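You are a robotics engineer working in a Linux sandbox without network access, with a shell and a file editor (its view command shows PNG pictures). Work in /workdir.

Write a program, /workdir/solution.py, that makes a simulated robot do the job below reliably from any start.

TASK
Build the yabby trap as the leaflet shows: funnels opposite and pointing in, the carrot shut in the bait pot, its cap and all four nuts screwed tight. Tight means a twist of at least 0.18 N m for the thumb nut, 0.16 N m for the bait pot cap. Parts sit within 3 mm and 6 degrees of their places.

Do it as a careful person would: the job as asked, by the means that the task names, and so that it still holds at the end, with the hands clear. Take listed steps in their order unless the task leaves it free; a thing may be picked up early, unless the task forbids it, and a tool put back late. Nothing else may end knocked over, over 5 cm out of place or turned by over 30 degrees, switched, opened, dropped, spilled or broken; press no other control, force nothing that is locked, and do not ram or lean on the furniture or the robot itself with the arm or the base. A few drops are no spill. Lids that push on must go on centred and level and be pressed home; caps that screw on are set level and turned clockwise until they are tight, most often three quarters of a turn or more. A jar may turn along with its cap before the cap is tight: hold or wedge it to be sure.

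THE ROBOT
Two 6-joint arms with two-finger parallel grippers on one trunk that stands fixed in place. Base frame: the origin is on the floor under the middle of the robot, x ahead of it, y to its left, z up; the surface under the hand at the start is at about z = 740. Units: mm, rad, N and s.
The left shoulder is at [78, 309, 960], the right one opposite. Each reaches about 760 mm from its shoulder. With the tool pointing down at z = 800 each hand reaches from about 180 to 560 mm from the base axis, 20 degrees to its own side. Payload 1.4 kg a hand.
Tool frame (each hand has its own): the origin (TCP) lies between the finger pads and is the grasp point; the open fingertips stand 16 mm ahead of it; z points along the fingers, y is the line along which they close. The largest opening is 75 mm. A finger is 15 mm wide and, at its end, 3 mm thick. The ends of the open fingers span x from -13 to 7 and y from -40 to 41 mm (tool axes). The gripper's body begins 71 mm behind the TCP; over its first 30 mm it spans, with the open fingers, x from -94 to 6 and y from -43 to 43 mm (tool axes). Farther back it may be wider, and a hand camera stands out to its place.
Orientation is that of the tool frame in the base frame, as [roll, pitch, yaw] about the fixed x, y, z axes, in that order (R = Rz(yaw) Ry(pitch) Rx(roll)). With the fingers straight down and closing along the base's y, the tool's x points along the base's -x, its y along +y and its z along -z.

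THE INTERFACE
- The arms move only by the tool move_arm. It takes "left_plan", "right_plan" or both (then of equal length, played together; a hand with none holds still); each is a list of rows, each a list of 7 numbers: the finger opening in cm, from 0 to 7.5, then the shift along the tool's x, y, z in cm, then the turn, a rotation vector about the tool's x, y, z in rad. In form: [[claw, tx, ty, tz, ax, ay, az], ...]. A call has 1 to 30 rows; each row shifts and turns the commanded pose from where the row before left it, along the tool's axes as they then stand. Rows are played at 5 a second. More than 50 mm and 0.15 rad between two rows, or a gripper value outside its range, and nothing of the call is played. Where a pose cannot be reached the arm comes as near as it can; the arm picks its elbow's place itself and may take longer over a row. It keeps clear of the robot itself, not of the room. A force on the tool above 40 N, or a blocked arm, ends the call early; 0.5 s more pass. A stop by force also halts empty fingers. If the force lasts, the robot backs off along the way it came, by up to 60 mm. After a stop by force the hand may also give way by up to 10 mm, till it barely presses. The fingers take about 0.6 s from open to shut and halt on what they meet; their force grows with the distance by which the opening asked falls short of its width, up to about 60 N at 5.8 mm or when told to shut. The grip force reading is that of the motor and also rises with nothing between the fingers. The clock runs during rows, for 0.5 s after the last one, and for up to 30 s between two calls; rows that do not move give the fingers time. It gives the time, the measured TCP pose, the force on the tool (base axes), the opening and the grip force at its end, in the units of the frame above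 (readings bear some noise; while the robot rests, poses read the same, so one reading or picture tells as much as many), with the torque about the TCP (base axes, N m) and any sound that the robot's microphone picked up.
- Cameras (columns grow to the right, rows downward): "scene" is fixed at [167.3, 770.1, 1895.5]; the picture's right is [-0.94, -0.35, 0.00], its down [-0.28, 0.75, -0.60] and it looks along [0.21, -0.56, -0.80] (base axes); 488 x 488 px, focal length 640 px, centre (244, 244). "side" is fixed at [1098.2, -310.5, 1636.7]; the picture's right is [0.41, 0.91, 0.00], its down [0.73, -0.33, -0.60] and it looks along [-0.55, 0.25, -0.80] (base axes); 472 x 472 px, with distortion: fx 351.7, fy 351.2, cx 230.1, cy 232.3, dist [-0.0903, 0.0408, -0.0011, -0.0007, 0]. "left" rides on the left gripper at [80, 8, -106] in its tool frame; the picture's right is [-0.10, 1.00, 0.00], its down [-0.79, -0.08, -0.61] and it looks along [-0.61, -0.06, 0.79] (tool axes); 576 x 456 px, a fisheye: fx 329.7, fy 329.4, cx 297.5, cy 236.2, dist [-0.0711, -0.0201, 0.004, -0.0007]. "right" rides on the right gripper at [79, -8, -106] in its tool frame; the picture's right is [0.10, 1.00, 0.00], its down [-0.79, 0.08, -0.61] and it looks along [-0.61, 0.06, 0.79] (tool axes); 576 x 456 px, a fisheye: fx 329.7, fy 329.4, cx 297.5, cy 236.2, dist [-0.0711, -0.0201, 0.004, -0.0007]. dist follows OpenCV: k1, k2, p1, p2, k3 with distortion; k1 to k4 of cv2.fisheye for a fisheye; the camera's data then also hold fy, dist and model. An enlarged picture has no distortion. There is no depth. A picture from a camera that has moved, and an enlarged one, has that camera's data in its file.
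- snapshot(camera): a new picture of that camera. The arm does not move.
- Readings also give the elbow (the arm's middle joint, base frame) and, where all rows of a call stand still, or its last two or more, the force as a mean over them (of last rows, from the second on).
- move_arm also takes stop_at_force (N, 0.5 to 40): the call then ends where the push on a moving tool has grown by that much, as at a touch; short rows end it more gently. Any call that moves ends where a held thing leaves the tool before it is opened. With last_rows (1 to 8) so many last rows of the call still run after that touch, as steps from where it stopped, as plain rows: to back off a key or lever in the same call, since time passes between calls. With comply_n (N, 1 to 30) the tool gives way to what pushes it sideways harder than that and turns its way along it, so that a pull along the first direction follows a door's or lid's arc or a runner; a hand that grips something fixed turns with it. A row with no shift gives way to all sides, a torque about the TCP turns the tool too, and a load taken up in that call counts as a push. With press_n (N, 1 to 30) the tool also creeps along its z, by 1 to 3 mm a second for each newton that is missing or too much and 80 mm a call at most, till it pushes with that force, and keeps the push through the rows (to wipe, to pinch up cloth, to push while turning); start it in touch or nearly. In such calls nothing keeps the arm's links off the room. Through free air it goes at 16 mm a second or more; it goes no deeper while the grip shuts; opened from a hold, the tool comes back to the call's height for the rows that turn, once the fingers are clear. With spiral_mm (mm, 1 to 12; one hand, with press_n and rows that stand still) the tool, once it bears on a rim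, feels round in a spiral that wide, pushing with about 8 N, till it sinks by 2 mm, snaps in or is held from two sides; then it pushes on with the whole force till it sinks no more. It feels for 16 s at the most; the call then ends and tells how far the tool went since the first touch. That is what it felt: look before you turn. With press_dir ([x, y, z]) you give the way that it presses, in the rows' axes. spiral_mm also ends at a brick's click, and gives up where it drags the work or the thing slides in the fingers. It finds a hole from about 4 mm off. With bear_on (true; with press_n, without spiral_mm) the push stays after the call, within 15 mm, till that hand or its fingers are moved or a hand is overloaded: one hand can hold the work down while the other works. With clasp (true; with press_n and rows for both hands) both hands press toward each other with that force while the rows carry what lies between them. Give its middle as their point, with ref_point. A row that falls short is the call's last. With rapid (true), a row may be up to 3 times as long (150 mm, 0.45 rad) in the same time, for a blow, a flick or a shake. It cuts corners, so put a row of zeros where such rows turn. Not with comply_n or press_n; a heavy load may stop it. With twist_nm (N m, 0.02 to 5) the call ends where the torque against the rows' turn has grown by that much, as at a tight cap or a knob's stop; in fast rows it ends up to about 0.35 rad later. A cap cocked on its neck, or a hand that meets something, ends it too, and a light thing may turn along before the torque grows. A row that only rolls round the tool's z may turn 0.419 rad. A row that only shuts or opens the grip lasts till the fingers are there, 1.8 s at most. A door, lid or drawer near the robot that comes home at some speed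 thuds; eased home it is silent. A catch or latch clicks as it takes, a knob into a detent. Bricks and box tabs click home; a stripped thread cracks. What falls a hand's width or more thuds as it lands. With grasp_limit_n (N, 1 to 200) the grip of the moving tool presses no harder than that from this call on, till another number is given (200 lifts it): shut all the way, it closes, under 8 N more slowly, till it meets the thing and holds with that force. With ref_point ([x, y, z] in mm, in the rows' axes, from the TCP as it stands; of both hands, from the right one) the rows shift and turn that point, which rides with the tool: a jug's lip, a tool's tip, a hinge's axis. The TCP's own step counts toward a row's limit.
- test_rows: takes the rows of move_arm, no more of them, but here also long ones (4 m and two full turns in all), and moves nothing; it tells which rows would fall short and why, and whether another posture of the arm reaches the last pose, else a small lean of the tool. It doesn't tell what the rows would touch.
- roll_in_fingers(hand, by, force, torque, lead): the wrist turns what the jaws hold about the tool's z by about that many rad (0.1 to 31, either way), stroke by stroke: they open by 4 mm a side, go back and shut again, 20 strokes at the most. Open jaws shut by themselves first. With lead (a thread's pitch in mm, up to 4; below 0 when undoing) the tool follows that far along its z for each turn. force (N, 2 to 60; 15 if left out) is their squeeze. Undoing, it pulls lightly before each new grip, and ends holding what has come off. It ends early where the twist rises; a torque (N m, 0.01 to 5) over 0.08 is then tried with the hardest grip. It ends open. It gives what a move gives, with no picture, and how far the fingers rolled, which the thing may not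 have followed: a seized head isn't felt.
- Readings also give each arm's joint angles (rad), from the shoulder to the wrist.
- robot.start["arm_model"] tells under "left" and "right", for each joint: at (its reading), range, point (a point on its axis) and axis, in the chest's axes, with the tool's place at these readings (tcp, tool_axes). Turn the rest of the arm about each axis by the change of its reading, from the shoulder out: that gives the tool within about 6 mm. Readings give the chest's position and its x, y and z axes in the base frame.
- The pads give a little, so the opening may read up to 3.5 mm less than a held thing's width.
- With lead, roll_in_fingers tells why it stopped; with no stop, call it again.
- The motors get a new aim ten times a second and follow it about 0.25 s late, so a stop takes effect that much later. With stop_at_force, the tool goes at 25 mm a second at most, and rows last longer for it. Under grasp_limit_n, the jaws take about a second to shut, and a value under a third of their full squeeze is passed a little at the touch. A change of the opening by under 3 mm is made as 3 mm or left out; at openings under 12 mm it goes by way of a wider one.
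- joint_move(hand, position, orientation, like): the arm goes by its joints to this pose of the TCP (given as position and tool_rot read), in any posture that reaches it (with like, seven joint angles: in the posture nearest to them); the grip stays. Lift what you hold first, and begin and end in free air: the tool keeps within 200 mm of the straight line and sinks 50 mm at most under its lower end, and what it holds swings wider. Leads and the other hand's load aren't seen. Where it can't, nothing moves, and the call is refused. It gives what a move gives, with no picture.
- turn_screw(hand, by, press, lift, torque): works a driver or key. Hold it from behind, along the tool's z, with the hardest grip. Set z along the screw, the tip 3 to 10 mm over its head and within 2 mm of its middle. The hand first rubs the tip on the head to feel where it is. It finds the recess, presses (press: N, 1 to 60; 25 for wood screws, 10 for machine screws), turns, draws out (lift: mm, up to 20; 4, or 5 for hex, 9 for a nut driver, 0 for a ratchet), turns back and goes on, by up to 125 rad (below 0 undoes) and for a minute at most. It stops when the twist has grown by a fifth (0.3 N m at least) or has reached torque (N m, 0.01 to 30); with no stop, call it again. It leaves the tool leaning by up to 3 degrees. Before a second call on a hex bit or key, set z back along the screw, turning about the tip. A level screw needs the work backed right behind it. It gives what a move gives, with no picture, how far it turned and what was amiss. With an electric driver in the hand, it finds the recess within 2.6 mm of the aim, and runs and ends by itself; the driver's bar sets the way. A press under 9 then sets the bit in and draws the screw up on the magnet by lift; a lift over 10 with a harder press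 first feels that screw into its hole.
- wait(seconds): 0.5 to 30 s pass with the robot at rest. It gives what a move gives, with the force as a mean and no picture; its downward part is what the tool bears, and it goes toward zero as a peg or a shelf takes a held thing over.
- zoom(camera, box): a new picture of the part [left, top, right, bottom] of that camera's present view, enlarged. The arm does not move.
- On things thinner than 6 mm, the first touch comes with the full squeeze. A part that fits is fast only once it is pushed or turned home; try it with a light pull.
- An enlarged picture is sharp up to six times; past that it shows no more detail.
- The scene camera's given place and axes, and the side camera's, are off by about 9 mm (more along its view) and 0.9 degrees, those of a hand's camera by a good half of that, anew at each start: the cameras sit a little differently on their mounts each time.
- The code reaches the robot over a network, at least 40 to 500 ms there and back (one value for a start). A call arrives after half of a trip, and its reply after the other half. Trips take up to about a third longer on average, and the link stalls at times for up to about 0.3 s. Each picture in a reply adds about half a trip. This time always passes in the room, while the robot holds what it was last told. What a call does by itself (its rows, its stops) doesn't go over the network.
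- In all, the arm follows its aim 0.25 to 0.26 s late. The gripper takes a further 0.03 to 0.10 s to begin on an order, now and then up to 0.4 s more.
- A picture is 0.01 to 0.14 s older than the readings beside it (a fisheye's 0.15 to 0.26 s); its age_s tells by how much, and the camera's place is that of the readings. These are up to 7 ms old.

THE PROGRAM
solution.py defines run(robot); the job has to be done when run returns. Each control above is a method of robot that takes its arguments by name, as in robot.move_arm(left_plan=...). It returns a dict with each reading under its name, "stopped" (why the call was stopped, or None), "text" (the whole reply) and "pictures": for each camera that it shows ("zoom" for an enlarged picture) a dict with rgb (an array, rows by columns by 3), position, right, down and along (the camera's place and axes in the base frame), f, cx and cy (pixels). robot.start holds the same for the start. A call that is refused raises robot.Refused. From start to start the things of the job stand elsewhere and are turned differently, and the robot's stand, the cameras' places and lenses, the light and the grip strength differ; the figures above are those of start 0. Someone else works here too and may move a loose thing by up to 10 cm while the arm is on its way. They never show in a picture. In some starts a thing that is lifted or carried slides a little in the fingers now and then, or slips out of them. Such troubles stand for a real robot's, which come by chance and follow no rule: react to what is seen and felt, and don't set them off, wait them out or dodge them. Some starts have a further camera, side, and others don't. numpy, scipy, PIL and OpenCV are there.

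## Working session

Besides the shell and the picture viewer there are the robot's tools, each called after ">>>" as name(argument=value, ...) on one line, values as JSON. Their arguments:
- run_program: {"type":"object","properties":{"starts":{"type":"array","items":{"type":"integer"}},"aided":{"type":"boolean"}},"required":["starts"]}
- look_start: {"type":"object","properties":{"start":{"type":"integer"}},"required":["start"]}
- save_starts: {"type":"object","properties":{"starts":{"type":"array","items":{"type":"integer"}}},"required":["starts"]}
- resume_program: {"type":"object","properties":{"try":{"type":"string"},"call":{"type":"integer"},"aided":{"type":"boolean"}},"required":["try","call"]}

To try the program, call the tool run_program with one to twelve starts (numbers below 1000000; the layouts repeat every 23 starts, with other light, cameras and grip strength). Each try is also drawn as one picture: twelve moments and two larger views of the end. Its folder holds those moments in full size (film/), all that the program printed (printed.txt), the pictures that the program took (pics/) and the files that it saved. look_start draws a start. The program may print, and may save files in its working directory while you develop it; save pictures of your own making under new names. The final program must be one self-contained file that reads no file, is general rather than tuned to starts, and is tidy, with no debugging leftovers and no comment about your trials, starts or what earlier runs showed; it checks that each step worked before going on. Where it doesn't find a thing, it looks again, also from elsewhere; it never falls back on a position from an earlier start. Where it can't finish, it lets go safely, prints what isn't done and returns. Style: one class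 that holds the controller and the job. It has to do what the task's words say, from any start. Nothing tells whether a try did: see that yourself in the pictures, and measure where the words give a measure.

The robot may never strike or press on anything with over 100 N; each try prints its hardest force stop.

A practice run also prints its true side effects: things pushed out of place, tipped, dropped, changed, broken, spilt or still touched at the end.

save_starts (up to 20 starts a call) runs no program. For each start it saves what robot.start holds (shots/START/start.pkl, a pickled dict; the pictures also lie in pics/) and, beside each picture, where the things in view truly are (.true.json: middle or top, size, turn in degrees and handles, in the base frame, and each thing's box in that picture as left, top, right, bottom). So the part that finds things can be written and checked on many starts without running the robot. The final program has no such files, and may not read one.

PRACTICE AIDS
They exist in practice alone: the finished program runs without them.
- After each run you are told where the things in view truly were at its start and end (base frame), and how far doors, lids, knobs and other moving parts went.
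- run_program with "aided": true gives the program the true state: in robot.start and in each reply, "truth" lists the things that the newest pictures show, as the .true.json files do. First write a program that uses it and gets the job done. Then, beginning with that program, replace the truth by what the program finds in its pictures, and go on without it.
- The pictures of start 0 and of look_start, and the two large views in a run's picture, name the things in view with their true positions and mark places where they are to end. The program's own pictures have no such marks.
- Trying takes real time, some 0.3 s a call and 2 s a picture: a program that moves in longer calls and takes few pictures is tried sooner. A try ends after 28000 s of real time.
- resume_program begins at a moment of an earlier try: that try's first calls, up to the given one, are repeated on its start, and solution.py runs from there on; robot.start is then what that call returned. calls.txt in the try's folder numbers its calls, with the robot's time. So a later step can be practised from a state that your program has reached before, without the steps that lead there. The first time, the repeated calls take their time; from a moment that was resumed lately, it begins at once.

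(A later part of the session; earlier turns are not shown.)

```bash
cd /workdir; cat src/f_fit.py src/g_job.py
```

```text
    # -------------------------------------------------------------- fitting parts

    def misses(self, part, goal):
        """How far the leading points of a part are from their places at a goal."""
        return carry(self.pose(part), part.shape.leading) - carry(goal, part.shape.leading)

    def seat_at(self, part, height):
        """The pose of a part over its seat, at a height above the table."""
        return self.pose(self.base) @ shift(z=height - part.seat[2, 3]) @ part.seat

    def over_seat(self, part, within):
        return part.seat is not None and length(self.misses(part, self.seat_at(part, 0))[:, :2]).max() < within

    def put_in_seat(self, part):
        self.rebase(part, self.base, part.seat, [0.004, 0.004, 0.004, 0.5, 0.5, 3])
        self.loosen(self.base, NUDGE)

    def light_push(self, hand, point):
        """The force that lets a point of the tool sink clearly when nothing bears it."""
        turning = self.giving(hand, self.arms[hand].joints, (0, 0, 1), point)
        return np.clip(11 / (turning ** 2 @ STIFFNESS), 2, 5)

    def wiggle(self, hand, goal, radius, swing=0.0, harder=0.0, turn=0.0, **options):
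        """Circles, swings or turns the load about a pose while pressing it straight down; gives its misses."""
        part, time = self.arms[hand].load, np.linspace(0, 1, 29)[1:] if radius else np.ones(1)
        size = np.minimum(1, np.minimum(4 * time, 3 * (1 - time)))
        across, along = size * np.cos(6 * PI * time), size * np.sin(6 * PI * time)
        sunk = min(self.misses(part, goal)[:, 2].mean(), 0)
        yaws = swing * size * np.sin(10 * PI * time) + turn * time
        poses = shift(radius * across, radius * along, sunk) @ goal @ spin(2, yaws)
        path, point = self.reach(hand, self.holding_at(hand, poses))[0], part.local[:3, 3]
        forces = (self.light_push(hand, point) + harder) * np.c_[-along / 4, across / 4, -np.ones(len(time))]
        self.follow(hand, path, free=False, push=self.giving(hand, path, forces, point), **options)
        return self.misses(part, goal)

    def is_caught(self, hand):
        """Tells whether something keeps the load from being moved to and fro."""
        part, tool, places = self.arms[hand].load, self.tool(hand), []
        for aside in (5, -5):
            self.slide(hand, tool @ shift(0, aside), step=6, free=False)
            places.append(self.pose(part)[:2, 3])
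        return length(places[1] - places[0]) < 4.5

    def tap_in(self, hand, goal):
        """Sets the load down again and again, each time where its way in most likely is; tells whether it sank in."""
        part, lead, tops = self.arms[hand].load, np.zeros(2), [-1.0]
        places = np.mgrid[-5:5.1:0.5, -5:5.1:0.5].reshape(2, -1).T
        chances = (1 + (length(places) / 3) ** 2) ** -2

        def catches(offsets):
            return np.exp(-(length(offsets) / 1.3) ** 4)

        for tap in range(12):
            top, target = np.median(tops), places[(catches(places[:, None] - places) @ chances).argmax()]
            aim, lifted = shift(*target + lead) @ goal, shift(*self.misses(part, goal)[0, :2], top + 4) @ goal
            hop = np.vstack([[lifted], shift(z=top + np.array([4.5, 4.5, 2.5, 0.5, -1])) @ aim])
            self.follow(hand, self.reach(hand, self.holding_at(hand, hop))[0], rest=0, free=False)
            self.wiggle(hand, aim, 0)
            miss = self.misses(part, goal)[0]
            if top - 4 < miss[2] and (miss[2] < top - 0.7 or not tap):
                self.wiggle(hand, shift(*miss[:2]) @ goal, 2)
            depth = self.misses(part, goal)[0, 2]
            if (not tap or depth < top - 2) and self.is_caught(hand) if part.kind == "nut" else depth < top - 3.5:
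                return True
            tops.append(depth)
            lead = np.clip(lead + (target - miss[:2]) / 2, -3, 3)
            chances *= 1 - 0.9 * catches(places - miss[:2])
        return False

    def rock_in(self, hand, goal):
        """Rocks a wide load on its seat until all its leading points sink in."""
        part = self.arms[hand].load
        self.slide(hand, self.holding_at(hand, shift(z=-2) @ goal), step=4, free=False)
        for radius in (0, 2, 3.5, 5):
            if self.wiggle(hand, goal, radius, 0.7 * radius / length(part.shape.leading).max())[:, 2].max() < -4.5:
                break

    def thread_on(self, hand, goal):
        """Gives the cap its first turn; tells whether it then stands a light pull, and else turns it back."""
        part = self.arms[hand].load
        turn, point = np.diff(self.sweep(hand, goal, THREADS["cap"].grasp))[0], part.local[:3, 3]
        self.make_way(hand, self.holding_at(hand, goal @ spin(2, np.linspace(0, turn, 9))))
        self.slide(hand, self.holding_at(hand, shift(z=-2) @ goal), step=4, free=False)
        self.wiggle(hand, goal, 1.5)
        self.grip(hand, 0.0, grasp_limit_n=25)
        self.wiggle(hand, goal, 1.0, turn=turn, twist_nm=0.25)
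        path = [self.reach(hand, shift(z=1) @ self.tool(hand))[0]] * 2
        self.follow(hand, path, free=False, push=self.giving(hand, path, (0, 0, self.light_push(hand, point)), point))
        if self.misses(part, goal)[0, 2] < 2:
            return True
        yaw = turn / 2 + wrap(heading(inverse(goal) @ self.pose(part)) - turn / 2)
        self.turn(hand, shift(z=8) @ goal, inverse(part.local), (yaw, 0))
        return False

    def aim_at(self, hand, goal, cameras):
        """Measures the load and what is built round its goal, in whole pictures and in close ones."""
        part, seen = self.arms[hand].load, False
        around = carry(goal, part.shape.leading)[:, None] + np.array(list(itertools.product((-20, 20), repeat=3)))
        for camera, points in itertools.product(cameras, [None, *around]):
            if points is None:
                picture = self.picture(camera)
                self.track(picture, self.base, NUDGE)
            else:
                picture = self.close_up(camera, points)
                self.measure(picture, self.base)
            if points is not None or part.kind not in ROUND:
                seen = seen and self.measure(picture, part) or self.see_load(picture, part)

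    def has_entered(self, hand, cameras, depth):
        """Checks that all leading points of the load have sunk into their places by some depth."""
        part = self.arms[hand].load
        self.aim_at(hand, self.seat_at(part, SEATS[part.kind].contact), cameras)
        miss = self.misses(part, self.seat_at(part, SEATS[part.kind].contact))
        return miss[:, 2].max() < -depth and length(miss[:, :2]).max() < 6

    def lower(self, hand, goal):
        """Lets a load that has found its way sink to its goal, in short steps so that it cannot bind hard."""
        part = self.arms[hand].load
        for _ in range(10):
            above = self.misses(part, goal)[:, 2].mean()
            step = shift(z=max(above - 25, 0)) @ goal
            path = self.reach(hand, self.holding_at(hand, between(shift(z=above) @ goal, step, 3)))[0]
            self.follow(hand, path, free=False, push=self.giving(hand, path, (0, 0, -1.5), part.local[:3, 3]))
            if above < 25:
                break
            if self.misses(part, step)[:, 2].mean() > 5:
                self.wiggle(hand, step, 1.5)

    def insert(self, hand):
        """Feels the load into its seat; for most parts a second camera shows what the hand's own cannot: depth."""
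        part, witness = self.arms[hand].load, []
        contact, home = SEATS[part.kind].contact, part.seat[2, 3]
        above, *below = self.holding_at(hand, np.array([self.seat_at(part, z) for z in (contact + 25, contact, home)]))
        self.go(hand, above, *below)
        if part.kind != "carrot":
            near = self.view(OTHER[hand], (part, self.base), self.seat_at(part, contact)[:3, 3], (200, 450), below)
            witness = [OTHER[hand] if near else "scene"]
        self.aim_at(hand, self.seat_at(part, contact + 12), witness or [hand])
        for _ in range(4):
            self.settle(hand, self.holding_at(hand, self.seat_at(part, contact + 11)), 3)
            self.aim_at(hand, self.seat_at(part, contact), witness + [hand])
            goal = self.seat_at(part, contact)
            if part.kind == "cap":
                entered = self.thread_on(hand, goal)
            elif len(part.shape.leading) > 1:
                self.rock_in(hand, goal)
                entered = self.has_entered(hand, witness, 4.5)
            else:
                entered = self.tap_in(hand, goal) and self.has_entered(hand, witness, 0)
            if entered and part.kind not in ("cap", "carrot"):
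                entered = self.press_home(hand) < 3 or part.kind != "nut"
            if entered:
                break
            self.grip(hand, 0.0, grasp_limit_n=self.arms[hand].hold.squeeze)
            lift = 12 - self.misses(part, goal)[:, 2].min()
            self.slide(hand, shift(z=lift) @ self.tool(hand), step=8, rest=0, free=False)
        else:
            raise Setback(f"the {part.kind} did not go in")
        if part.kind == "carrot":
            self.settle(hand, self.holding_at(hand, self.seat_at(part, home)), 3)
        self.leave_in_seat(hand)

    def press_home(self, hand):
        """Takes a load that has found its way down to its seat, and gives the height that is left.

        A post has to be turned into its square socket.
        """
        part = self.arms[hand].load
        goal, post = self.pose(self.base) @ part.seat, part.kind == "post"
        self.grip(hand, 0.0, grasp_limit_n=14)
        self.lower(hand, goal)
        for radius in (1.5, 3) if post else (0, 1.5, 3):
            height = self.wiggle(hand, goal, radius, 0.02 * radius * post, 2.0)[:, 2].max()
            if height < 2:
                break
        return height

    def press_again(self, part):
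        """Takes hold of a part that stands too high and works it home."""
        goal = self.pose(self.base) @ part.seat
        choice = self.choose_grasp(part, HOLDS[part.kind], goal[None], 0)
        if choice is not None:
            hand = choice.hand
            self.take(part, choice)
            self.slide(hand, self.holding_at(hand, shift(z=8 + self.misses(part, goal)[:, 2].max()) @ goal), step=4)
            self.aim_at(hand, self.pose(part), [hand])
            self.press_home(hand)
            self.leave_in_seat(hand)

    def leave_in_seat(self, hand):
        self.put_in_seat(self.arms[hand].load)
        self.release(hand)

    def turn(self, hand, axis, grasp, yaws, sink=0.0, step=0.12, **options):
        """Turns the tool about an upright axis from one yaw to another while it sinks."""
        parts = np.linspace(0, 1, int(abs(yaws[1] - yaws[0]) / step) + 2)[1:]
        poses = axis @ shift(z=-sink * parts) @ spin(2, yaws[0] + (yaws[1] - yaws[0]) * parts) @ grasp
        return self.follow(hand, self.reach(hand, poses)[0], free=False, **options)

    def sweep(self, hand, axis, grasp):
        """The first and last yaw of the longest clockwise turn that a hand can make about an upright axis."""
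        yaws = np.arange(PI, -3 * PI, -0.05)
        good = np.r_[False, self.reach(hand, axis @ spin(2, yaws) @ grasp)[1] > 0.12, False]
        runs = np.flatnonzero(np.diff(good)).reshape(-1, 2) - [0, 1]
        return max(yaws[runs], default=np.zeros(2), key=lambda ends: ends[0] - ends[1])

    def stands_twist(self, hand, torque):
        """Twists the gripped part clockwise by the wrist's spring; tells whether it stands a torque in N mm."""
        self.grip(hand, 0.0, grasp_limit_n=200)
        for _ in range(7):
            before = self.tool(hand)
            joints, margin = self.reach(hand, before @ spin(2, torque / STIFFNESS[5] + 0.02))
            if margin < 0.02 or self.follow(hand, [joints], free=False):
                break
            if twist(inverse(before) @ self.tool(hand))[2] < 0.02:
                return True
        return False

    def screw(self, part):
        """Turns a part on its thread, stroke by stroke, until it is tight."""
        thread, hold, grasp = THREADS[part.kind], HOLDS[part.kind], THREADS[part.kind].grasp
        sweeps = {side: self.sweep(side, self.pose(part), grasp) for side in SIDE}
        hand = max(SIDE, key=lambda side: np.ptp(sweeps[side]) - out_from(side, self.pose(part)) / 300
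                   - length((self.tool(side) - self.pose(part))[:3, 3]) / 500)
        arm, (first, last) = self.arms[hand], sweeps[hand]
        if first - last < 1:
            raise Setback(f"the {part.kind} is out of reach for turning")
        arm.claw, arm.hold = hold.opening, hold
        self.go(hand, *self.pose(part) @ shift(z=np.linspace(22, 0, 9)) @ spin(2, np.linspace(first, last, 9)) @ grasp)
        for stroke in range(24):
            self.get_in_step(hand)
            picture = self.picture(hand)
            self.track(picture, self.base, NUDGE)
            self.measure(picture, part)
            self.settle(hand, self.pose(part) @ spin(2, first) @ grasp, 2.5)
            self.grip(hand, 0.0, grasp_limit_n=25)
            if abs(arm.gap - hold.width) > 4:
                self.release(hand)
                raise Setback(f"the fingers missed the {part.kind}")
            held, wrist = inverse(self.pose(part)) @ self.tool(hand), arm.joints[5]
            yaw = first + wrap(heading(held @ DOWN) - first)
            off = carry(inverse(grasp) @ spin(2, -yaw) @ held, PAD)[0] - PAD[0]
            stopped = self.turn(hand, self.pose(part), grasp @ shift(off[0], 0, off[2]), (yaw, last),
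                                thread.pitch * (yaw - last) / 2 / PI + 1.5, twist_nm=0.2)
            tight = "torque" in (stopped or "") and stroke > 0 and self.stands_twist(hand, thread.tight)
            part.local = part.local @ shift(z=-thread.pitch * abs(arm.joints[5] - wrist) / 2 / PI)
            self.loosen(part, [0, 0, 0, 0, 0, 0.3 * thread.pitch])
            if tight:
                self.release(hand)
                return
            yaw = last + wrap(heading(inverse(self.pose(part)) @ self.tool(hand) @ DOWN) - last - 2) + 2
            self.grip(hand, hold.opening)
            self.turn(hand, self.pose(part) @ shift(z=3), grasp, (yaw, first), step=0.25, rapid=True)
        raise Setback(f"the {part.kind} does not get tight")

    def see_in_seat(self, hand, part):
        """Measures a part on the base; a post is sought anew, as it may have turned on its rod."""
        picture = self.picture(hand)
        if not self.track(picture, self.base, NUDGE):
            return False
        if part.kind == "carrot":
            return pot_is_filled(picture, self.relation(self.cameras[hand], self.base)[0])
        if part.kind != "post":
            return self.track(picture, part, STRAY)
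        picture, trials = self.close_up(hand, self.outline(part)), []
        self.measure(picture, self.base)
        for turn in (-PI / 6, PI / 6, 0):
            self.rebase(part, self.base, part.seat @ shift(z=3) @ spin(2, turn), ON_ROD)
            trials.append((proof(self.match(picture, part), part.kind), turn))
        merit, turn = max(trials)
        part.local = part.local @ spin(2, turn)
        return merit > 0.58 and self.measure(picture, part)

    def height_over_seat(self, part):
        """Measures how far a part stands over its last place; one that is not seen there is lost."""
        middle = self.outline(part).mean(0)
        hands = sorted(SIDE, key=lambda hand: length(self.tool(hand)[:3, 3] - middle), reverse="wall" in part.kind)
        height = None
        for attempt, hand in enumerate(hands * 3):
            if (attempt < 2 or self.view(hand, (part, self.base), middle, (170, 350))) and self.see_in_seat(hand, part):
                off = inverse(part.seat) @ part.local
                height = off[2, 3] + SEATS[part.kind].sinks
                if part.kind == "post" and abs(wrap(heading(off), PI / 2)) > 0.15:
                    height = max(height, SOCKET_DEPTH)
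                if height < 2.5 or attempt > 1:
                    break
        if height is None:
            part.parent, part.local = None, self.pose(part)
            raise self.lose(part, "is not seen in its seat")
        if not self.over_seat(part, 10):
            self.rebase(part, None, self.pose(part), GRIPPED)
            part.seat = None
            raise Setback(f"the {part.kind} lies beside its seat")
        return height

    # -------------------------------------------------------------- the steps of the leaflet

    def site_costs(self, sites, spare):
        """How badly poses of the base suit the work; infinite where they leave less than some mm to spare."""
        corners, funnels = sites[:, None] @ CORNERS, SEATS["funnel wall"]
        walls = shift(z=funnels.rise) @ sites[:, None] @ funnels.places[:, 0]
        front = corners[..., 0, 3].min(1)
        slack = np.min([UPRIGHT_REACH - np.min([out_from(hand, corners) for hand in SIDE], 0).max(1),
                        front - 180,
                        100 * self.reach("left", walls[:, :1] @ WALL_HOLD.grasps)[1].max(1) - 12,
                        100 * self.reach("right", walls[:, 1:] @ HOLDS["take wall"].grasps)[1].max(1) - 8], 0)
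        overhang = np.maximum(-self.table_depth[cell_of(corners[..., :3, 3])].min(1), 0)
        costs = 12 / (slack.clip(0) + 2) + np.maximum(213 - front, 0) / 6 + overhang / 25
        return np.where((slack >= spare) & (overhang < 70 - spare), costs, np.inf)

    def place_base(self):
        """Draws the base to where an upright hand can turn every thread and the walls can be put in."""
        x, y, yaw = np.mgrid[300:336:5, -72:73:6, -0.2:0.21:0.04].reshape(3, -1)
        sites = on_table(x, y, yaw)
        for spare, limit in ((0, 3), (0, 7), (-3, 12), (-6, 20)):
            if self.site_costs(self.pose(self.base)[None], spare)[0] < limit:
                return
            costs = self.site_costs(sites, 6) + np.abs(yaw)
            self.haul(self.base, HOLDS["base"], sites[np.isfinite(costs)], costs[np.isfinite(costs)])
        raise Setback("the base does not stay where it is needed")

    def draw_rim_nearer(self, rim):
        pose = self.pose(rim)
        x, y = np.mgrid[-260:-39:20, -100:101:20].reshape(2, -1)
        goals = shift(x, y) @ pose
        out = np.min([out_from(hand, goals) for hand in SIDE], 0)
        costs = np.hypot(x, 2 * y) / 200 + np.maximum(out - 560, 0) / 25
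        costs += np.maximum(-self.table_depth[cell_of((goals[:, None] @ CORNERS)[..., :3, 3])].min(1), 0) / 10
        self.haul(rim, HOLDS["wire"], goals, costs)

    def fetch(self, kind):
        """Picks a part of a kind and gives it a free seat, such that the others can follow."""
        seating = SEATS[kind]
        parts = [part for part in self.parts if part.kind == kind]
        places = [place for place in seating.places
                  if not any(part.done and length(part.seat[:3, 3] - place[0, :3, 3]) < 20 for part in parts)]
        parts = [part for part in parts if not part.done]
        hold = HOLDS["upright cap" if kind == "cap" else kind]
        for _ in range(3):
            self.recheck()
            base = self.pose(self.base)
            goals = base @ np.array(places)
            choices = [[self.choose_grasp(part, hold, goal, seating.rise) for goal in goals] for part in parts]
            costs = np.array([[choice.cost if choice else 99 for choice in row] for row in choices])
            row, column = min(zip(*linear_sum_assignment(costs)), key=lambda pair: costs[pair])
            part, choice = parts[row], choices[row][column]
            if choice is None and "wall" in kind:
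                choice = self.choose_hand_over(part, goals[column], seating.rise)
            if choice is not None:
                break
            near = min(out_from(hand, self.pose(part)) for hand in SIDE) < UPRIGHT_REACH
            if kind == "rim":
                self.draw_rim_nearer(part)
            elif "wall" in kind or not self.set_aside(part, base[None], shared=near):
                raise Setback(f"the {kind} is out of reach")
        else:
            raise Setback(f"the {kind} cannot be brought to its seat")
        self.pick(part, choice)
        part.seat = inverse(base) @ choice.goal
        if kind == "cap":
            grasp = THREADS[kind].grasp
            first = self.sweep(choice.hand, choice.goal, grasp)[0]
            part.seat = part.seat @ spin(2, first) @ grasp @ inverse(choice.grasp)
        return part

    def mount(self, kind):
        """Brings one more part of a kind home, or goes on with one that is under way."""
        under_way = [part for part in self.parts if part.kind == kind and part.seat is not None and not part.done]
        part = under_way[0] if under_way else self.fetch(kind)
        hand = self.holder(part)
        if hand and self.arms[hand].hold is HOLDS["give wall"]:
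            self.hand_over(hand)
            hand = OTHER[hand]
        if hand:
            self.insert(hand)
        elif self.height_over_seat(part) > 3.5 and kind not in THREADS:
            self.press_again(part)
        if kind in THREADS:
            self.screw(part)
        height = self.height_over_seat(part)
        if height > 3.5:
            raise Setback(f"the {kind} stands {height:.0f} mm too high")
        if kind != "carrot":
            self.base.shape = joined(self.base.shape, part.shape, shift(z=-SEATS[kind].sinks) @ part.seat)
        part.done = True

    def recover(self):
        """After a setback, frees the hands and looks for what is lost."""
        for hand, arm in self.arms.items():
            if arm.load is None:
                if arm.claw == 0:
                    self.grip(hand, arm.hold.opening, grasp_limit_n=200)
                away = self.tool(hand) @ shift(z=-BACK_OFF)
                if self.room_check(hand)(self.true_joints(hand)) < 20 and self.reach(hand, away)[1] > 0:
                    self.slide(hand, away)
            elif self.over_seat(arm.load, 40):
                clear = self.seat_at(arm.load, SEATS[arm.load.kind].contact + 25)
                self.grip(hand, 0.0, grasp_limit_n=arm.hold.squeeze)
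                self.slide(hand, shift(z=max(-self.misses(arm.load, clear)[:, 2].mean(), 0)) @ self.tool(hand))
        self.search()
        for hand, arm in self.arms.items():
            if arm.load is not None and arm.load.seat is None:
                self.put_away(hand)

    def persist(self, step, *arguments):
        """Takes a step, and takes it again after setbacks."""
        for attempt in range(8):
            try:
                if attempt:
                    self.recover()
                return step(*arguments)
            except Setback as setback:
                last = setback
                print(f"Setback: {setback}.")
        raise last

    def withdraw(self):
        """Leaves what the hands hold on the table and takes them out of the way."""
        for hand, arm in self.arms.items():
            try:
                if arm.load is not None:
                    self.put_away(hand)
                self.rest(hand)
            except Setback as setback:
                print(f"The {hand} hand is not clear: {setback}.")

    def build(self):
        try:
            self.persist(self.survey)
            self.persist(self.place_base)
            for kind in SEATS:
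                while any(part.kind == kind and not part.done for part in self.parts):
                    self.persist(self.mount, kind)
            print("The trap is built.")
        except Setback as setback:
            left = [part.kind for part in self.parts if part.kind in SEATS and not part.done]
            print(f"Stopped because {setback}. Not done: {', '.join(left)}.")
        self.withdraw()


def run(robot):
    TrapBuilder(robot).build()
```

```bash
cd /workdir; ls runs/055_start393/pics | tail -60 | tr '\n' ' '; sed -n 140,185p runs/055_start393/calls.txt; cat /tmp/mont.py; cat /tmp/mn2.py
```

```text
204_left.json 204_left.png 205_zoom.json 205_zoom.png 206_right.json 206_right.png 207_zoom.json 207_zoom.png 212_left.json 212_left.png 213_zoom.json 213_zoom.png 216_right.json 216_right.png 217_zoom.json 217_zoom.png 220_left.json 220_left.png 221_zoom.json 221_zoom.png 223_right.json 223_right.png 224_zoom.json 224_zoom.png 226_scene.json 226_scene.png 227_zoom.json 227_zoom.png 228_zoom.json 228_zoom.png 229_zoom.json 229_zoom.png 230_side.json 230_side.png 231_zoom.json 231_zoom.png 232_scene.json 232_scene.png 233_side.json 233_side.png 234_scene.json 234_scene.png 235_side.json 235_side.png 236_scene.json 236_scene.png 237_side.json 237_side.png 238_scene.json 238_scene.png 239_side.json 239_side.png 240_scene.json 240_scene.png 241_side.json 241_side.png 242_scene.json 242_scene.png 243_side.json 243_side.png 140 291.0 s move_arm
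141 291.3 s snapshot
142 293.4 s move_arm
143 295.9 s move_arm
144 307.5 s move_arm
145 309.6 s move_arm
146 311.2 s move_arm
147 315.5 s move_arm
148 315.8 s snapshot
149 317.4 s move_arm
150 319.9 s move_arm
151 324.4 s move_arm
152 325.7 s move_arm
153 327.1 s move_arm
154 328.3 s move_arm
155 330.2 s move_arm
156 332.1 s move_arm
157 332.5 s snapshot
158 333.2 s snapshot
159 333.7 s snapshot
160 339.0 s move_arm
161 339.5 s zoom
162 342.5 s move_arm
163 342.9 s zoom
164 345.0 s move_arm
165 347.0 s move_arm
166 348.1 s joint_move
167 354.3 s move_arm
168 360.4 s move_arm
169 362.1 s move_arm
170 362.5 s snapshot
171 363.3 s zoom
172 364.6 s snapshot
173 365.2 s zoom
174 367.6 s joint_move
175 374.5 s move_arm
176 375.8 s move_arm
177 376.1 s snapshot
178 376.9 s zoom
179 385.1 s move_arm
180 386.6 s move_arm
181 387.1 s snapshot
182 388.4 s zoom
183 394.3 s move_arm
184 394.6 s snapshot
185 395.2 s zoom
import sys,glob,os,cv2,numpy as np
run,a,b=sys.argv[1],int(sys.argv[2]),int(sys.argv[3]); cols=int(sys.argv[4]) if len(sys.argv)>4 else 8; size=int(sys.argv[5]) if len(sys.argv)>5 else 200
flt=sys.argv[6].split(',') if len(sys.argv)>6 else None
fs=sorted((int(os.path.basename(f).split('_')[0]),f) for f in glob.glob(f'/workdir/runs/{run}/pics/*.png'))
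fs=[(n,f) for n,f in fs if a<=n<=b and (flt is None or any(x in os.path.basename(f) for x in flt))]
ims=[]
for n,f in fs:
    im=cv2.imread(f); h,w=im.shape[:2]; s=size/max(h,w); im=cv2.resize(im,None,fx=s,fy=s,interpolation=cv2.INTER_AREA)
    c=np.zeros((size,size,3),np.uint8); c[:im.shape[0],:im.shape[1]]=im
    cv2.putText(c,os.path.basename(f)[:-4],(2,12),0,.42,(0,0,0),3); cv2.putText(c,os.path.basename(f)[:-4],(2,12),0,.42,(0,255,255),1); ims.append(c)
while len(ims)%cols: ims.append(np.zeros_like(ims[0]))
cv2.imwrite('/workdir/v/z.png',np.vstack([np.hstack(ims[i:i+cols]) for i in range(0,len(ims),cols)])); print(len(fs))
import sys; sys.path.insert(0,'/workdir/tools')
from mock0 import *
import io
n=int(sys.argv[1]); os.chdir('/tmp/mockn%d'%n); LOG[0]=None; rng=np.random.default_rng(n+int(sys.argv[3]) if len(sys.argv)>3 else n)
for trial in range(int(sys.argv[2])):
    s=pickle.load(open('/tmp/mockn%d.pkl'%n,'rb')); ME[0]=s; nuts=[p for p in s.parts if p.kind=='nut']; nut=nuts[0]; B=s.pose(s.base)
    while True:
        x,y=rng.uniform(230,560),rng.uniform(-480,100)
        r=room_between(s.solids([nut])[len(TRUNK):],np.array([[x,y,752,13.]]),200)
        if r>1 and np.abs(carry(inverse(B),[(x,y,0)])[0,:2]).max()>140 and s.table_depth[cell_of(np.array([x,y,0]))]>0 and (trial%2 or np.abs(carry(inverse(B),[(x,y,0)])[0,:2]).max()<175): break
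    tilt=[0,PI/2,PI][trial%3]; yaw=rng.uniform(-PI,PI)
    s.rebase(nut,None,on_table(x,y,yaw)@tilted('nut',tilt),np.ones(6)*1e-3); steps=[]; t=time.process_time()
    try:
        with contextlib.redirect_stdout(io.StringIO()):
            for k in range(4):
                if s.pose(nut)[2,2]<.7: s.turn_over(nut); steps.append('%d,%d t%d'%(*s.pose(nut)[:2,3],np.degrees(np.arccos(s.pose(nut)[2,2]))))
            cs=[s.choose_grasp(nut,HOLDS['nut'],B@g,SEATS['nut'].rise) for g in SEATS['nut'].places]
        res=' '.join('-' if c is None else '%.1f'%c.cost for c in cs)
    except Setback as e: res='SETBACK %s'%e
    print('%d,%d gap %.0f tilt %.0f yaw %.0f'%(x,y,r,np.degrees(tilt),np.degrees(yaw)),steps,res,'cpu %.0f'%(time.process_time()-t),flush=True)
```

```bash
cd /workdir; cat src/c_core.py
```

```text
# ------------------------------------------------------------------ the controller

class Setback(Exception):
    """A step did not work."""


class Body:
    """A part, a camera or a piece of the robot: its pose from its parent and its states in the filter."""

    def __init__(self, kind, parent, local, index):
        self.kind, self.parent, self.local, self.index = kind, parent, local, index
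        self.shape = SHAPES.get(kind)
        self.known = self.done = self.strayed = False
        self.seat = None


class TrapBuilder:
    """The controller of the two arms, what it believes about the room, and the job."""

    def __init__(self, robot):
        self.robot = robot
        self.reply = robot.start
        self.random = np.random.default_rng(1)
        self.covariance = np.zeros((0, 0))
        self.bodies, self.arms, self.cameras = [], {}, {}
        self.lenses = pictures = robot.start["pictures"]
        trunk = self.add("frame", None, shift(60, 0, 960), [0.02, 0.025, 1e-4, 2, 2, 2])
        for hand, side in SIDE.items():
            joints = self.read_joints(hand)
            arm = SimpleNamespace(joints=joints, aim=joints.copy(), drift=np.inf, claw=75.0, gap=75.0, load=None,
                                  hold=None, way=np.zeros(6), sag=np.zeros(6), errors=JOINT_ERRORS.copy(),
                                  index=self.extend(JOINT_SPREADS.ravel()),
                                  mount=inverse(links(hand, joints)[6]) @ camera_pose(pictures[hand]))
            arm.root = self.add("frame", trunk, shift(0, 300 * side), [0.006, 0.006, 1e-4, 2.5, 2.5, 2])
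            arm.tool = self.add("fingers", hand, np.eye(4), [0.002] * 3 + [1.0, 1.0, 1.5])
            self.arms[hand] = arm
            self.cameras[hand] = self.add("camera", arm.tool, arm.mount, [0.007] * 3 + [3.2, 3.2, 5.6])
        for name in set(pictures) - set(SIDE):
            self.cameras[name] = self.add("camera", None, camera_pose(pictures[name]), [0.012] * 3 + [7, 7, 14])
        self.parts = [self.add(kind, None, np.eye(4), np.ones(6)) for kind, count in KIT.items() for _ in range(count)]
        self.base, self.rack, self.leaflet = self.parts[:3]
        self.views, self.table_depth = [], None

    # -------------------------------------------------------------- what is believed

    def extend(self, sigmas):
        """Adds states to the filter and gives their indices."""
        size = len(self.covariance)
        self.covariance = np.pad(self.covariance, (0, len(sigmas)))
        self.covariance[size:, size:] = np.diag(np.square(sigmas))
        return slice(size, size + len(sigmas))

    def add(self, kind, parent, local, sigmas):
        """A new body; its parent is another body, a hand's name or, for the room, None."""
        self.bodies.append(Body(kind, parent, local, self.extend(sigmas)))
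        return self.bodies[-1]

    def rebase(self, body, parent, local, sigmas, about=np.eye(4)):
        """Believes a body anew; the sigmas hold in the axes given as a pose in the body."""
        body.parent, body.local = parent, local
        self.covariance[body.index, :] = self.covariance[:, body.index] = 0
        self.loosen(body, sigmas, about)

    def loosen(self, body, sigmas, about=np.eye(4)):
        root = adjoint(about) * sigmas
        self.covariance[body.index, body.index] += root @ root.T

    def error_terms(self, hand, joints, way):
        """What each row of JOINT_ERRORS is multiplied by (last two axes)."""
        torque = own_weight(hand, links(hand, joints))
        return np.stack(np.broadcast_arrays(1.0, 1.0, torque, way, np.tanh(torque / 0.05)), -2)

    def joint_errors(self, hand, joints, way):
        """True minus read joint angles."""
        return (self.error_terms(hand, joints, way) * self.arms[hand].errors).sum(-2)

    def true_joints(self, hand):
        arm = self.arms[hand]
        return arm.joints + self.joint_errors(hand, arm.joints, arm.way)

    def stand(self, hand):
        """Takes poses from an arm's own reckoning into the room."""
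        return self.pose(self.arms[hand].root) @ shift(-60, -300 * SIDE[hand], -960)

    def pose(self, body):
        if body is None:
            return np.eye(4)
        if isinstance(body, str):
            return self.stand(body) @ links(body, self.true_joints(body))[6]
        return self.pose(body.parent) @ body.local

    def tool(self, hand):
        return self.pose(self.arms[hand].tool)

    def rates(self, body):
        """The twist of a body (room's axes) for a change of each state."""
        if body is None:
            return np.zeros((6, len(self.covariance)))
        if isinstance(body, str):
            arm = self.arms[body]
            rates = self.rates(arm.root)
            twists = adjoint(self.stand(body)) @ joint_twists(body, links(body, self.true_joints(body)))
            rates[:, arm.index] = np.hstack([twists * term for term in self.error_terms(body, arm.joints, arm.way)])
            return rates
        rates = self.rates(body.parent)
        rates[:, body.index] += adjoint(self.pose(body))
        return rates

    def relation(self, observer, body):
        """A body's pose from an observer, and its twist (own axes) for a change of each state."""
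        pose = self.pose(body)
        return inverse(self.pose(observer)) @ pose, adjoint(inverse(pose)) @ (self.rates(body) - self.rates(observer))

    def correct(self, change):
        for arm in self.arms.values():
            arm.errors = arm.errors + change[arm.index].reshape(-1, 6)
        for body in self.bodies:
            body.local = body.local @ motion(change[body.index])

    def learn(self, observer, body, seen, information):
        """An iterated Kalman update by a measured pose of a body from an observer."""
        floor = np.diag([0.0015 ** 2] * 3 + [0.12 ** 2] * 3)
        information = np.linalg.solve(np.eye(6) + information @ floor, information)
        total = np.zeros(len(self.covariance))
        for _ in range(3):
            pose, rates = self.relation(observer, body)
            shared = self.covariance @ rates.T
            gain = shared @ np.linalg.solve(np.eye(6) + information @ rates @ shared, information)
            change = gain @ (twist(inverse(pose) @ seen) + rates @ total) - total
            self.correct(change)
            total += change
        self.covariance -= gain @ shared.T
        self.covariance = (self.covariance + self.covariance.T) / 2

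    def solids(self, leave_out=()):
        """The solids of the robot's trunk and of all parts whose places are known; those done belong to the base."""
        solids = list(TRUNK)
        for part in self.parts:
            if part.known and not part.done and part not in leave_out:
                pose = self.pose(part)
                solids += [(pose @ solid, half) for solid, half in part.shape.solids]
        return solids

    def balls(self, hand, joints, tool_balls):
        return carry_balls(self.stand(hand), arm_balls(hand, joints, tool_balls))

    # -------------------------------------------------------------- seeing

    def picture(self, camera, box=None):
        if box is None:
            picture = self.robot.snapshot(camera=camera)["pictures"][camera]
        else:
            picture = self.robot.zoom(camera=camera, box=[float(edge) for edge in box])["pictures"]["zoom"]
        if camera in SIDE:
            self.note_joints(camera, solve(camera, camera_pose(picture) @ inverse(self.arms[camera].mount))[0])
        return dict(picture, camera=camera)

    def close_up(self, camera, points, border=10.0):
        """A picture that is enlarged to points in the room, with a border in mm."""
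        lens = self.lenses[camera]
        points = carry(inverse(self.pose(self.cameras[camera])), points)
        size = np.array(lens["rgb"].shape[1::-1])
        pixels = project(lens, points).clip(0, size)
        scale = lens["f"] / length(points).min()
        side = max(np.ptp(pixels, axis=0).max() + 2 * border * scale, size[0] * scale / 5, size[0] / 6)
        if side > 0.8 * size.min():
            return self.picture(camera)
        corner = ((pixels.min(0) + pixels.max(0) - side) / 2).clip(0, size - side)
        return self.picture(camera, np.r_[corner, corner + side])

    def scenery(self, camera, body, eye):
        """What may hide a body from a camera at a pose, in that camera's axes."""
        to_camera = inverse(eye)
        if body.kind == "fingers":
            return OPEN_VIEW
        balls = []
        for hand, arm in self.arms.items():
            in_tool = hand_balls(hand, arm.gap)
            if hand == camera:
                balls.append(carry_balls(inverse(self.cameras[hand].local), in_tool[:-len(CAMERA)]) + [0, 0, 0, 0.5])
            else:
                in_room = self.balls(hand, self.true_joints(hand), carry_balls(arm.tool.local, in_tool))
                balls.append(carry_balls(to_camera, in_room) + [0, 0, 0, 2])
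        return SimpleNamespace(solids=[(to_camera @ pose, half) for pose, half in self.solids([body])],
                               balls=np.vstack(balls))

    def insight(self, hand, tool, body):
        """How much a picture that a hand takes at a pose would tell about a body."""
        eye = tool @ self.cameras[hand].local
        pose = inverse(eye) @ self.pose(body)
        edges = edge_points(self.lenses[hand], body.shape, pose, self.scenery(hand, body, eye), 12.0)
        _, normals, rates, _ = edge_pixels(self.lenses[hand], pose, edges)
        across = np.einsum("ni,nij->nj", normals, rates) * [0.01, 0.01, 0.01, 1, 1, 1]
        return np.linalg.slogdet(np.eye(6) + across.T @ across)[1]

    def match(self, picture, body):
        """Fits a body to a picture, near where it is believed to be."""
        camera = self.cameras[picture["camera"]]
        expected, rates = self.relation(camera, body)
        spread = rates @ self.covariance @ rates.T + np.diag([1e-4 ** 2] * 3 + [0.02 ** 2] * 3)
        scenery = self.scenery(picture["camera"], body, self.pose(camera))
        return fit_edges(picture, body.shape, expected, spread, scenery)

    def measure(self, picture, body, least=0.45):
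        """Fits a body to a picture and, where it matches, learns from that."""
        fit = self.match(picture, body)
        if fit is None or fit.match < least or fit.surprise > 6:
            return False
        self.learn(self.cameras[picture["camera"]], body, fit.seen, fit.information)
        return True

    def track(self, picture, body, sigmas, about=np.eye(4)):
        """Measures a body that may have shifted by some sigmas or, if that fits clearly better, by much more."""
        before, best = self.covariance, (0.45, None, self.covariance)
        for factor, handicap in ((1, 0.0), (4, 1.0), (12, 1.6)):
            self.covariance = before.copy()
            self.loosen(body, np.multiply(sigmas, factor), about)
            fit = self.match(picture, body)
            if fit is not None and fit.surprise < 6 and fit.match - handicap / fit.points ** 0.5 > best[0]:
                best = fit.match - handicap / fit.points ** 0.5, fit, self.covariance
            if best[0] > 0.72:
                break
        _, fit, self.covariance = best
        if fit is not None:
            self.learn(self.cameras[picture["camera"]], body, fit.seen, fit.information)
        return fit is not None

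    def see_load(self, picture, part):
        """Measures a held part, which may have crept down in the fingers and swung about them."""
        tool = self.pose(part.parent)
        pads = inverse(self.pose(part)) @ shift(*carry(tool, PAD)[0]) @ spin(2, heading(tool))
        return self.track(picture, part, np.multiply(SLIDE, SQUAT if part.kind in ROUND else 1), pads)

    def outline(self, body):
        return carry(self.pose(body), body.shape.edges[:, :2].reshape(-1, 3))

    # -------------------------------------------------------------- moving

    def read_joints(self, hand):
        roll, pitch, yaw = self.reply[hand + "_tool_rot"]
        read = shift(*self.reply[hand + "_position"]) @ spin(2, yaw) @ spin(1, pitch) @ spin(0, roll)
        return solve(hand, read)[0]

    def note_joints(self, hand, joints):
        """Takes a new reading; the farther the joints have turned, the less is known of their play."""
        arm = self.arms[hand]
        travel = np.maximum(np.abs(joints - arm.joints) - 0.001, 0)
        arm.way = np.clip(arm.way + np.sign(joints - arm.joints) * travel / 0.002, -1, 1)
        kept = np.exp(-travel.sum() / 2 - np.minimum(travel, 0.01) * 20)
        play = np.arange(arm.index.start + 6, arm.index.start + 12)
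        arm.errors[1] *= kept
        self.covariance[play, :] *= kept[:, None]
        self.covariance[:, play] *= kept
        self.covariance[play, play] += (1 - kept ** 2) * PLAY ** 2
        arm.joints = joints

    def call(self, control, **arguments):
        self.reply = getattr(self.robot, control)(**arguments)
        for hand, arm in self.arms.items():
            self.note_joints(hand, self.read_joints(hand))
            arm.gap = self.reply[hand + "_finger_gap"]
        return self.reply["stopped"]

    def check_load(self, hand, stopped):
        arm = self.arms[hand]
        if arm.load is not None and (arm.gap < 0.4 * arm.hold.width or "left the tool" in (stopped or "")):
            part, arm.load = arm.load, None
            if self.over_seat(part, 15):
                self.put_in_seat(part)
            raise self.lose(part, "slipped out of the fingers")

    def lose(self, part, how):
        """Doubts where a part is or, for a loose one, keeps it only as a hint; gives the setback to raise."""
        if part.parent in (self.rack, self.base) or self.holder(part):
            self.loosen(part, RACKED)
        else:
            self.rebase(part, None, on_table(*self.pose(part)[:2, 3], heading(self.pose(part))), np.ones(6))
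            part.known, part.strayed, part.seat = False, True, None
        return Setback(f"the {part.kind} {how}")

    def play(self, hand, aims, **options):
        """Commands a series of joint angles, one a row; gives the reason if it was stopped."""
        arm = self.arms[hand]
        aims = np.clip(aims, LOWEST - [0, 0, 0.1, 0, 0, 0], HIGHEST)
        fine = [arm.aim]
        for aim in aims:
            step = twist(inverse(links(hand, fine[-1])[6]) @ links(hand, aim)[6])
            count = int(max(length(step[:3]) / 0.13, length(step[3:]) / 44) / (3 if options.get("rapid") else 1)) + 1
            fine += list(np.linspace(fine[-1], aim, count + 1)[1:])
        poses = links(hand, fine)[6]
        steps = [twist(step) for step in inverse(poses[:-1]) @ poses[1:]]
        rows = [[float(value) for value in (arm.claw / 10, *step[3:] / 10, *step[:3])] for step in steps]
        for first in range(0, len(rows), 30):
            stopped = self.call("move_arm", **{hand + "_plan": rows[first:first + 30]}, **options)
            arm.aim, arm.drift = fine[min(first + 30, len(rows))], arm.drift + min(len(rows) - first, 30)
            short = re.search(r"row (\d+): ([^;]*); short by ([\d.]+) mm and ([\d.]+) rad", self.reply["text"])
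            if stopped:
                arm.aim, arm.drift = arm.joints.copy(), np.inf
            elif short:
                row, stopped = first + int(short[1]), short[2]
                turn, way = length(steps[row - 1].reshape(2, 3))
                part = min((float(short[3]) + 100 * float(short[4])) / (way + 100 * turn + 0.1), 1)
                arm.aim, arm.drift = fine[row] + part * (fine[row - 1] - fine[row]), np.inf
            self.check_load(hand, stopped)
            if stopped:
                return stopped
        return None

    def get_in_step(self, hand):
        """After a stop or many rows, gives the arm its aim as a whole pose, so that both sides agree on it again."""
        arm = self.arms[hand]
        if arm.drift > 500:
            aim = links(hand, arm.aim)[6]
            angles = [math.atan2(aim[2, 1], aim[2, 2]), -math.asin(aim[2, 0]), heading(aim)]
            with contextlib.suppress(self.robot.Refused):
                if not self.call("joint_move", hand=hand, position=aim[:3, 3].tolist(), orientation=angles,
                                 like=self.reply[hand + "_joint angles"]):
                    arm.drift = 0

    def giving(self, hand, joints, force, point):
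        """How far the joints give way when a point of the tool presses with a force."""
        frames = links(hand, joints)
        rates = point_rates(joint_twists(hand, frames), carry(frames[6], [point])[..., 0, :])
        return (np.asarray(force, float)[..., None] * rates).sum(-2) / STIFFNESS

    def holding(self, hand, joints):
        """How far the aim has to lie ahead of joints that stand still with their load."""
        arm = self.arms[hand]
        if arm.load is None:
            return arm.sag
        centre = carry(arm.load.local, [arm.load.shape.balls[:, :3].mean(0)])[0]
        return arm.sag + self.giving(hand, joints, (0, 0, arm.load.shape.weight), centre)

    def follow(self, hand, path, rest=1, free=True, push=0.0, **options):
        """Follows true joint angles, commanding ahead by the joints' friction, the load and a push."""
        arm, path = self.arms[hand], np.array(path)
        ways, way, turned = [], np.zeros(6), self.true_joints(hand)
        for joints in path:
            moving = np.abs(joints - turned) > 0.002
            way, turned = np.where(moving, np.sign(joints - turned), way), np.where(moving, joints, turned)
            ways.append(way)
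        ways = np.array(ways)
        path = path - self.joint_errors(hand, path, np.where(ways == 0, arm.way, ways))
        aims = path + ways * FRICTION_LAG + self.holding(hand, path) + push
        last_turn = np.array([np.r_[0, np.flatnonzero(column != column[-1])][-1] for column in ways.T])
        far = np.abs(path[-1] - np.vstack([arm.joints, path[1:]])[last_turn, range(6)]) > 0.02
        stopped = self.play(hand, np.vstack([aims] + [aims[-1]] * rest), **options)
        if not stopped:
            arm.way = np.where(far, way, arm.way)
            if free:
                arm.sag = np.clip(arm.sag + 0.3 * far * np.clip(path[-1] - arm.joints, -0.03, 0.03), -0.013, 0.013)
        return stopped

    def reach(self, hand, tool):
        """True joint angles for tool pose(s), and their distance from the limits."""
        return solve(hand, inverse(self.stand(hand)) @ tool @ inverse(self.arms[hand].tool.local))

    def slide(self, hand, goal, step=12.0, **options):
        """Moves the tool on a straight line, and slowly at its end."""
        start = self.tool(hand)
        way = twist(inverse(start) @ goal)
        steps = int(1.5 * max(length(way[3:]), length(way[:3]) * 200) / step) + 1
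        return self.follow(hand, self.reach(hand, between(start, goal, steps, 1.7))[0], **options)

    def grip(self, hand, claw, rows=2, **options):
        self.arms[hand].claw = claw
        return self.play(hand, [self.arms[hand].aim] * rows, **options)

    def room_check(self, hand, leave_out=(), gap=None, grasping=False):
        """A function that gives the room round the arm and its load for joint angles.

        For grasping, only the arm counts; the other will be out of the way, and the table may come near.
        The robot itself keeps the hand, as it reckons its place and as if it were wide open, off the trunk.
        """
        arm, other = self.arms[hand], OTHER[hand]
        gap = arm.gap if gap is None else gap
        load = np.zeros((0, 4))
        if arm.load is not None and not grasping:
            load = carry_balls(arm.load.local, arm.load.shape.balls)
        fine = carry_balls(arm.tool.local, np.vstack([hand_balls(hand, gap), load]))
        rough = np.vstack([rough_hand_balls(hand, gap), load[::4]])
        solids = self.solids([*leave_out, arm.load]) + [LAYER] * bool(self.missing())
        neighbour = self.balls(other, self.true_joints(other), rough_hand_balls(other, self.arms[other].gap))

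        def room(joints):
            own = self.balls(hand, joints, fine)
            height = (own[..., 2] - own[..., 3]).min(-1) - TABLE
            if grasping:
                reckoned = links(hand, joints - self.joint_errors(hand, joints, 0.0))[6]
                off_trunk = room_between(TRUNK, carry_balls(reckoned, hand_balls(hand, 75)), 50.0) - 5
                return np.min([room_between(solids, own), 8 * (height - 1.5), off_trunk], 0)
            off_neighbour = room_to_balls(neighbour, self.balls(hand, joints, rough))
            return np.min([room_between(solids, own), height, off_neighbour], 0)
        return room

    def route(self, hand, goal):
        """Corners of a free way in joint space (a lazily checked road map), or None."""
        room, ends = self.room_check(hand), np.array([self.true_joints(hand), goal])
        at_ends = room(ends)
        if at_ends[1] < -8:
            return None

        def free(start, end, wanted):
            points = np.linspace(start, end, int(length((end - start) * LEVERS) / 16) + 3)
            needed = (at_ends - 1 + wanted ** 2 / 6000 * length((points[:, None] - ends) * LEVERS)).min(1)
            return (room(points) >= np.minimum(needed, wanted)).all()

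        def tighten(corners):
            for part, k in itertools.product((0.5, 0.5, 0.3), range(1, len(corners) - 1)):
                nearer = corners[k] + part * ((corners[k - 1] + corners[k + 1]) / 2 - corners[k])
                if free(corners[k - 1], nearer, 28) and free(nearer, corners[k + 1], 28):
                    corners[k] = nearer
            return corners

        for wanted in (28, 20, 12, 7):
            if free(*ends, wanted):
                return ends
            nodes = ends[0] + (ends[1] - ends[0]) * self.random.uniform(-0.2, 1.2, (90, 1)).clip(0, 1)
            lifted = shift(z=self.random.uniform(30, 190, 60)) @ links(hand, nodes[:60])[6]
            nodes[:60] = solve(hand, lifted)[0]
            scatter = self.random.normal([0, -0.2, 0, 0, 0, 0], [0.2, 0.25, 0.3, 0.35, 0.25, 0.3], (90, 6))
            nodes = (nodes + scatter * np.linspace(0, 1.1, 90)[:, None] ** 2).clip(LOWEST + 0.1, HIGHEST - 0.05)
            over_ends, margin = solve(hand, shift(z=[[60], [100]]) @ links(hand, ends)[6])
            nodes = np.vstack([nodes, over_ends[margin > 0.05]])
            nodes = np.vstack([ends, nodes[room(nodes) > wanted]])
            cost, checked = length((nodes[:, None] - nodes) * LEVERS) ** 1.2 + 100, set()
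            for _ in range(200):
                before, way = dijkstra(cost, indices=1, return_predecessors=True)[1], [0]
                while way[-1] > 1 or len(way) == 1:
                    way.append(before[way[-1]])
                if way[-1] < 0:
                    break
                for edge in set(zip(way, way[1:])) - checked:
                    if not free(*nodes[list(edge)], wanted):
                        cost[edge] = cost[edge[::-1]] = 0
                        break
                    checked.add(edge)
                else:
                    return tighten(nodes[way])
        return None

    def travel(self, hand, goal):
        """Moves the tool to a pose by a free way; tells whether there is one."""
        self.get_in_step(hand)
        joints, margin = self.reach(hand, goal)
        corners = self.route(hand, joints) if margin > 0 else None
        if corners is None:
            return False
        path = []
        for start, end in zip(corners, corners[1:]):
            tools = links(hand, np.linspace(start, end, 8))[6]
            way = np.sum([length(twist(step).reshape(2, 3)) for step in inverse(tools[:-1]) @ tools[1:]], 0)
            parts = np.linspace(0, 1, int(max(way[0] / 0.1, way[1] / 30)) + 4)[1:]
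            path += list(start + (end - start) * (parts - 0.11 * np.sin(2 * PI * parts))[:, None])
        if self.follow(hand, path) or length((self.tool(hand) - goal)[:3, 3]) > 35:
            self.arms[hand].aim, self.arms[hand].drift = self.arms[hand].joints.copy(), np.inf
            raise Setback(f"the {hand} arm was stopped on its way")
        return True

    def viewpoints(self, hand, target, distances):
        """Free tool poses, drawn at random, from which a hand's camera has a point in the clear part of its picture."""
        lows, highs = np.transpose([distances, (0.1, 1.35), (-2.6, 2.6), (-0.7, 0.7), (-0.4, 0.4), (0.15, 0.5)])
        distance, slope, bearing, roll, aside, ahead = self.random.uniform(lows, highs, (12000, 6)).T
        eyes = shift(*target) @ spin(2, bearing) @ spin(1, slope) @ shift(-distance) @ spin(0, roll) @ spin(2, aside)
        tools = eyes @ spin(1, ahead - PI / 2) @ DOWN @ shift(*-self.arms[hand].mount[:3, 3])
        joints, margin = self.reach(hand, tools)
        easy = (margin > 0.1) & (np.abs(joints[:, 4] - PI / 2) < 0.8) & (out_from(hand, tools) < 480)
        good = np.flatnonzero(easy)[:400]
        good = good[self.room_check(hand, gap=75)(joints[good]) > 20]
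        return tools[good], joints[good]
```

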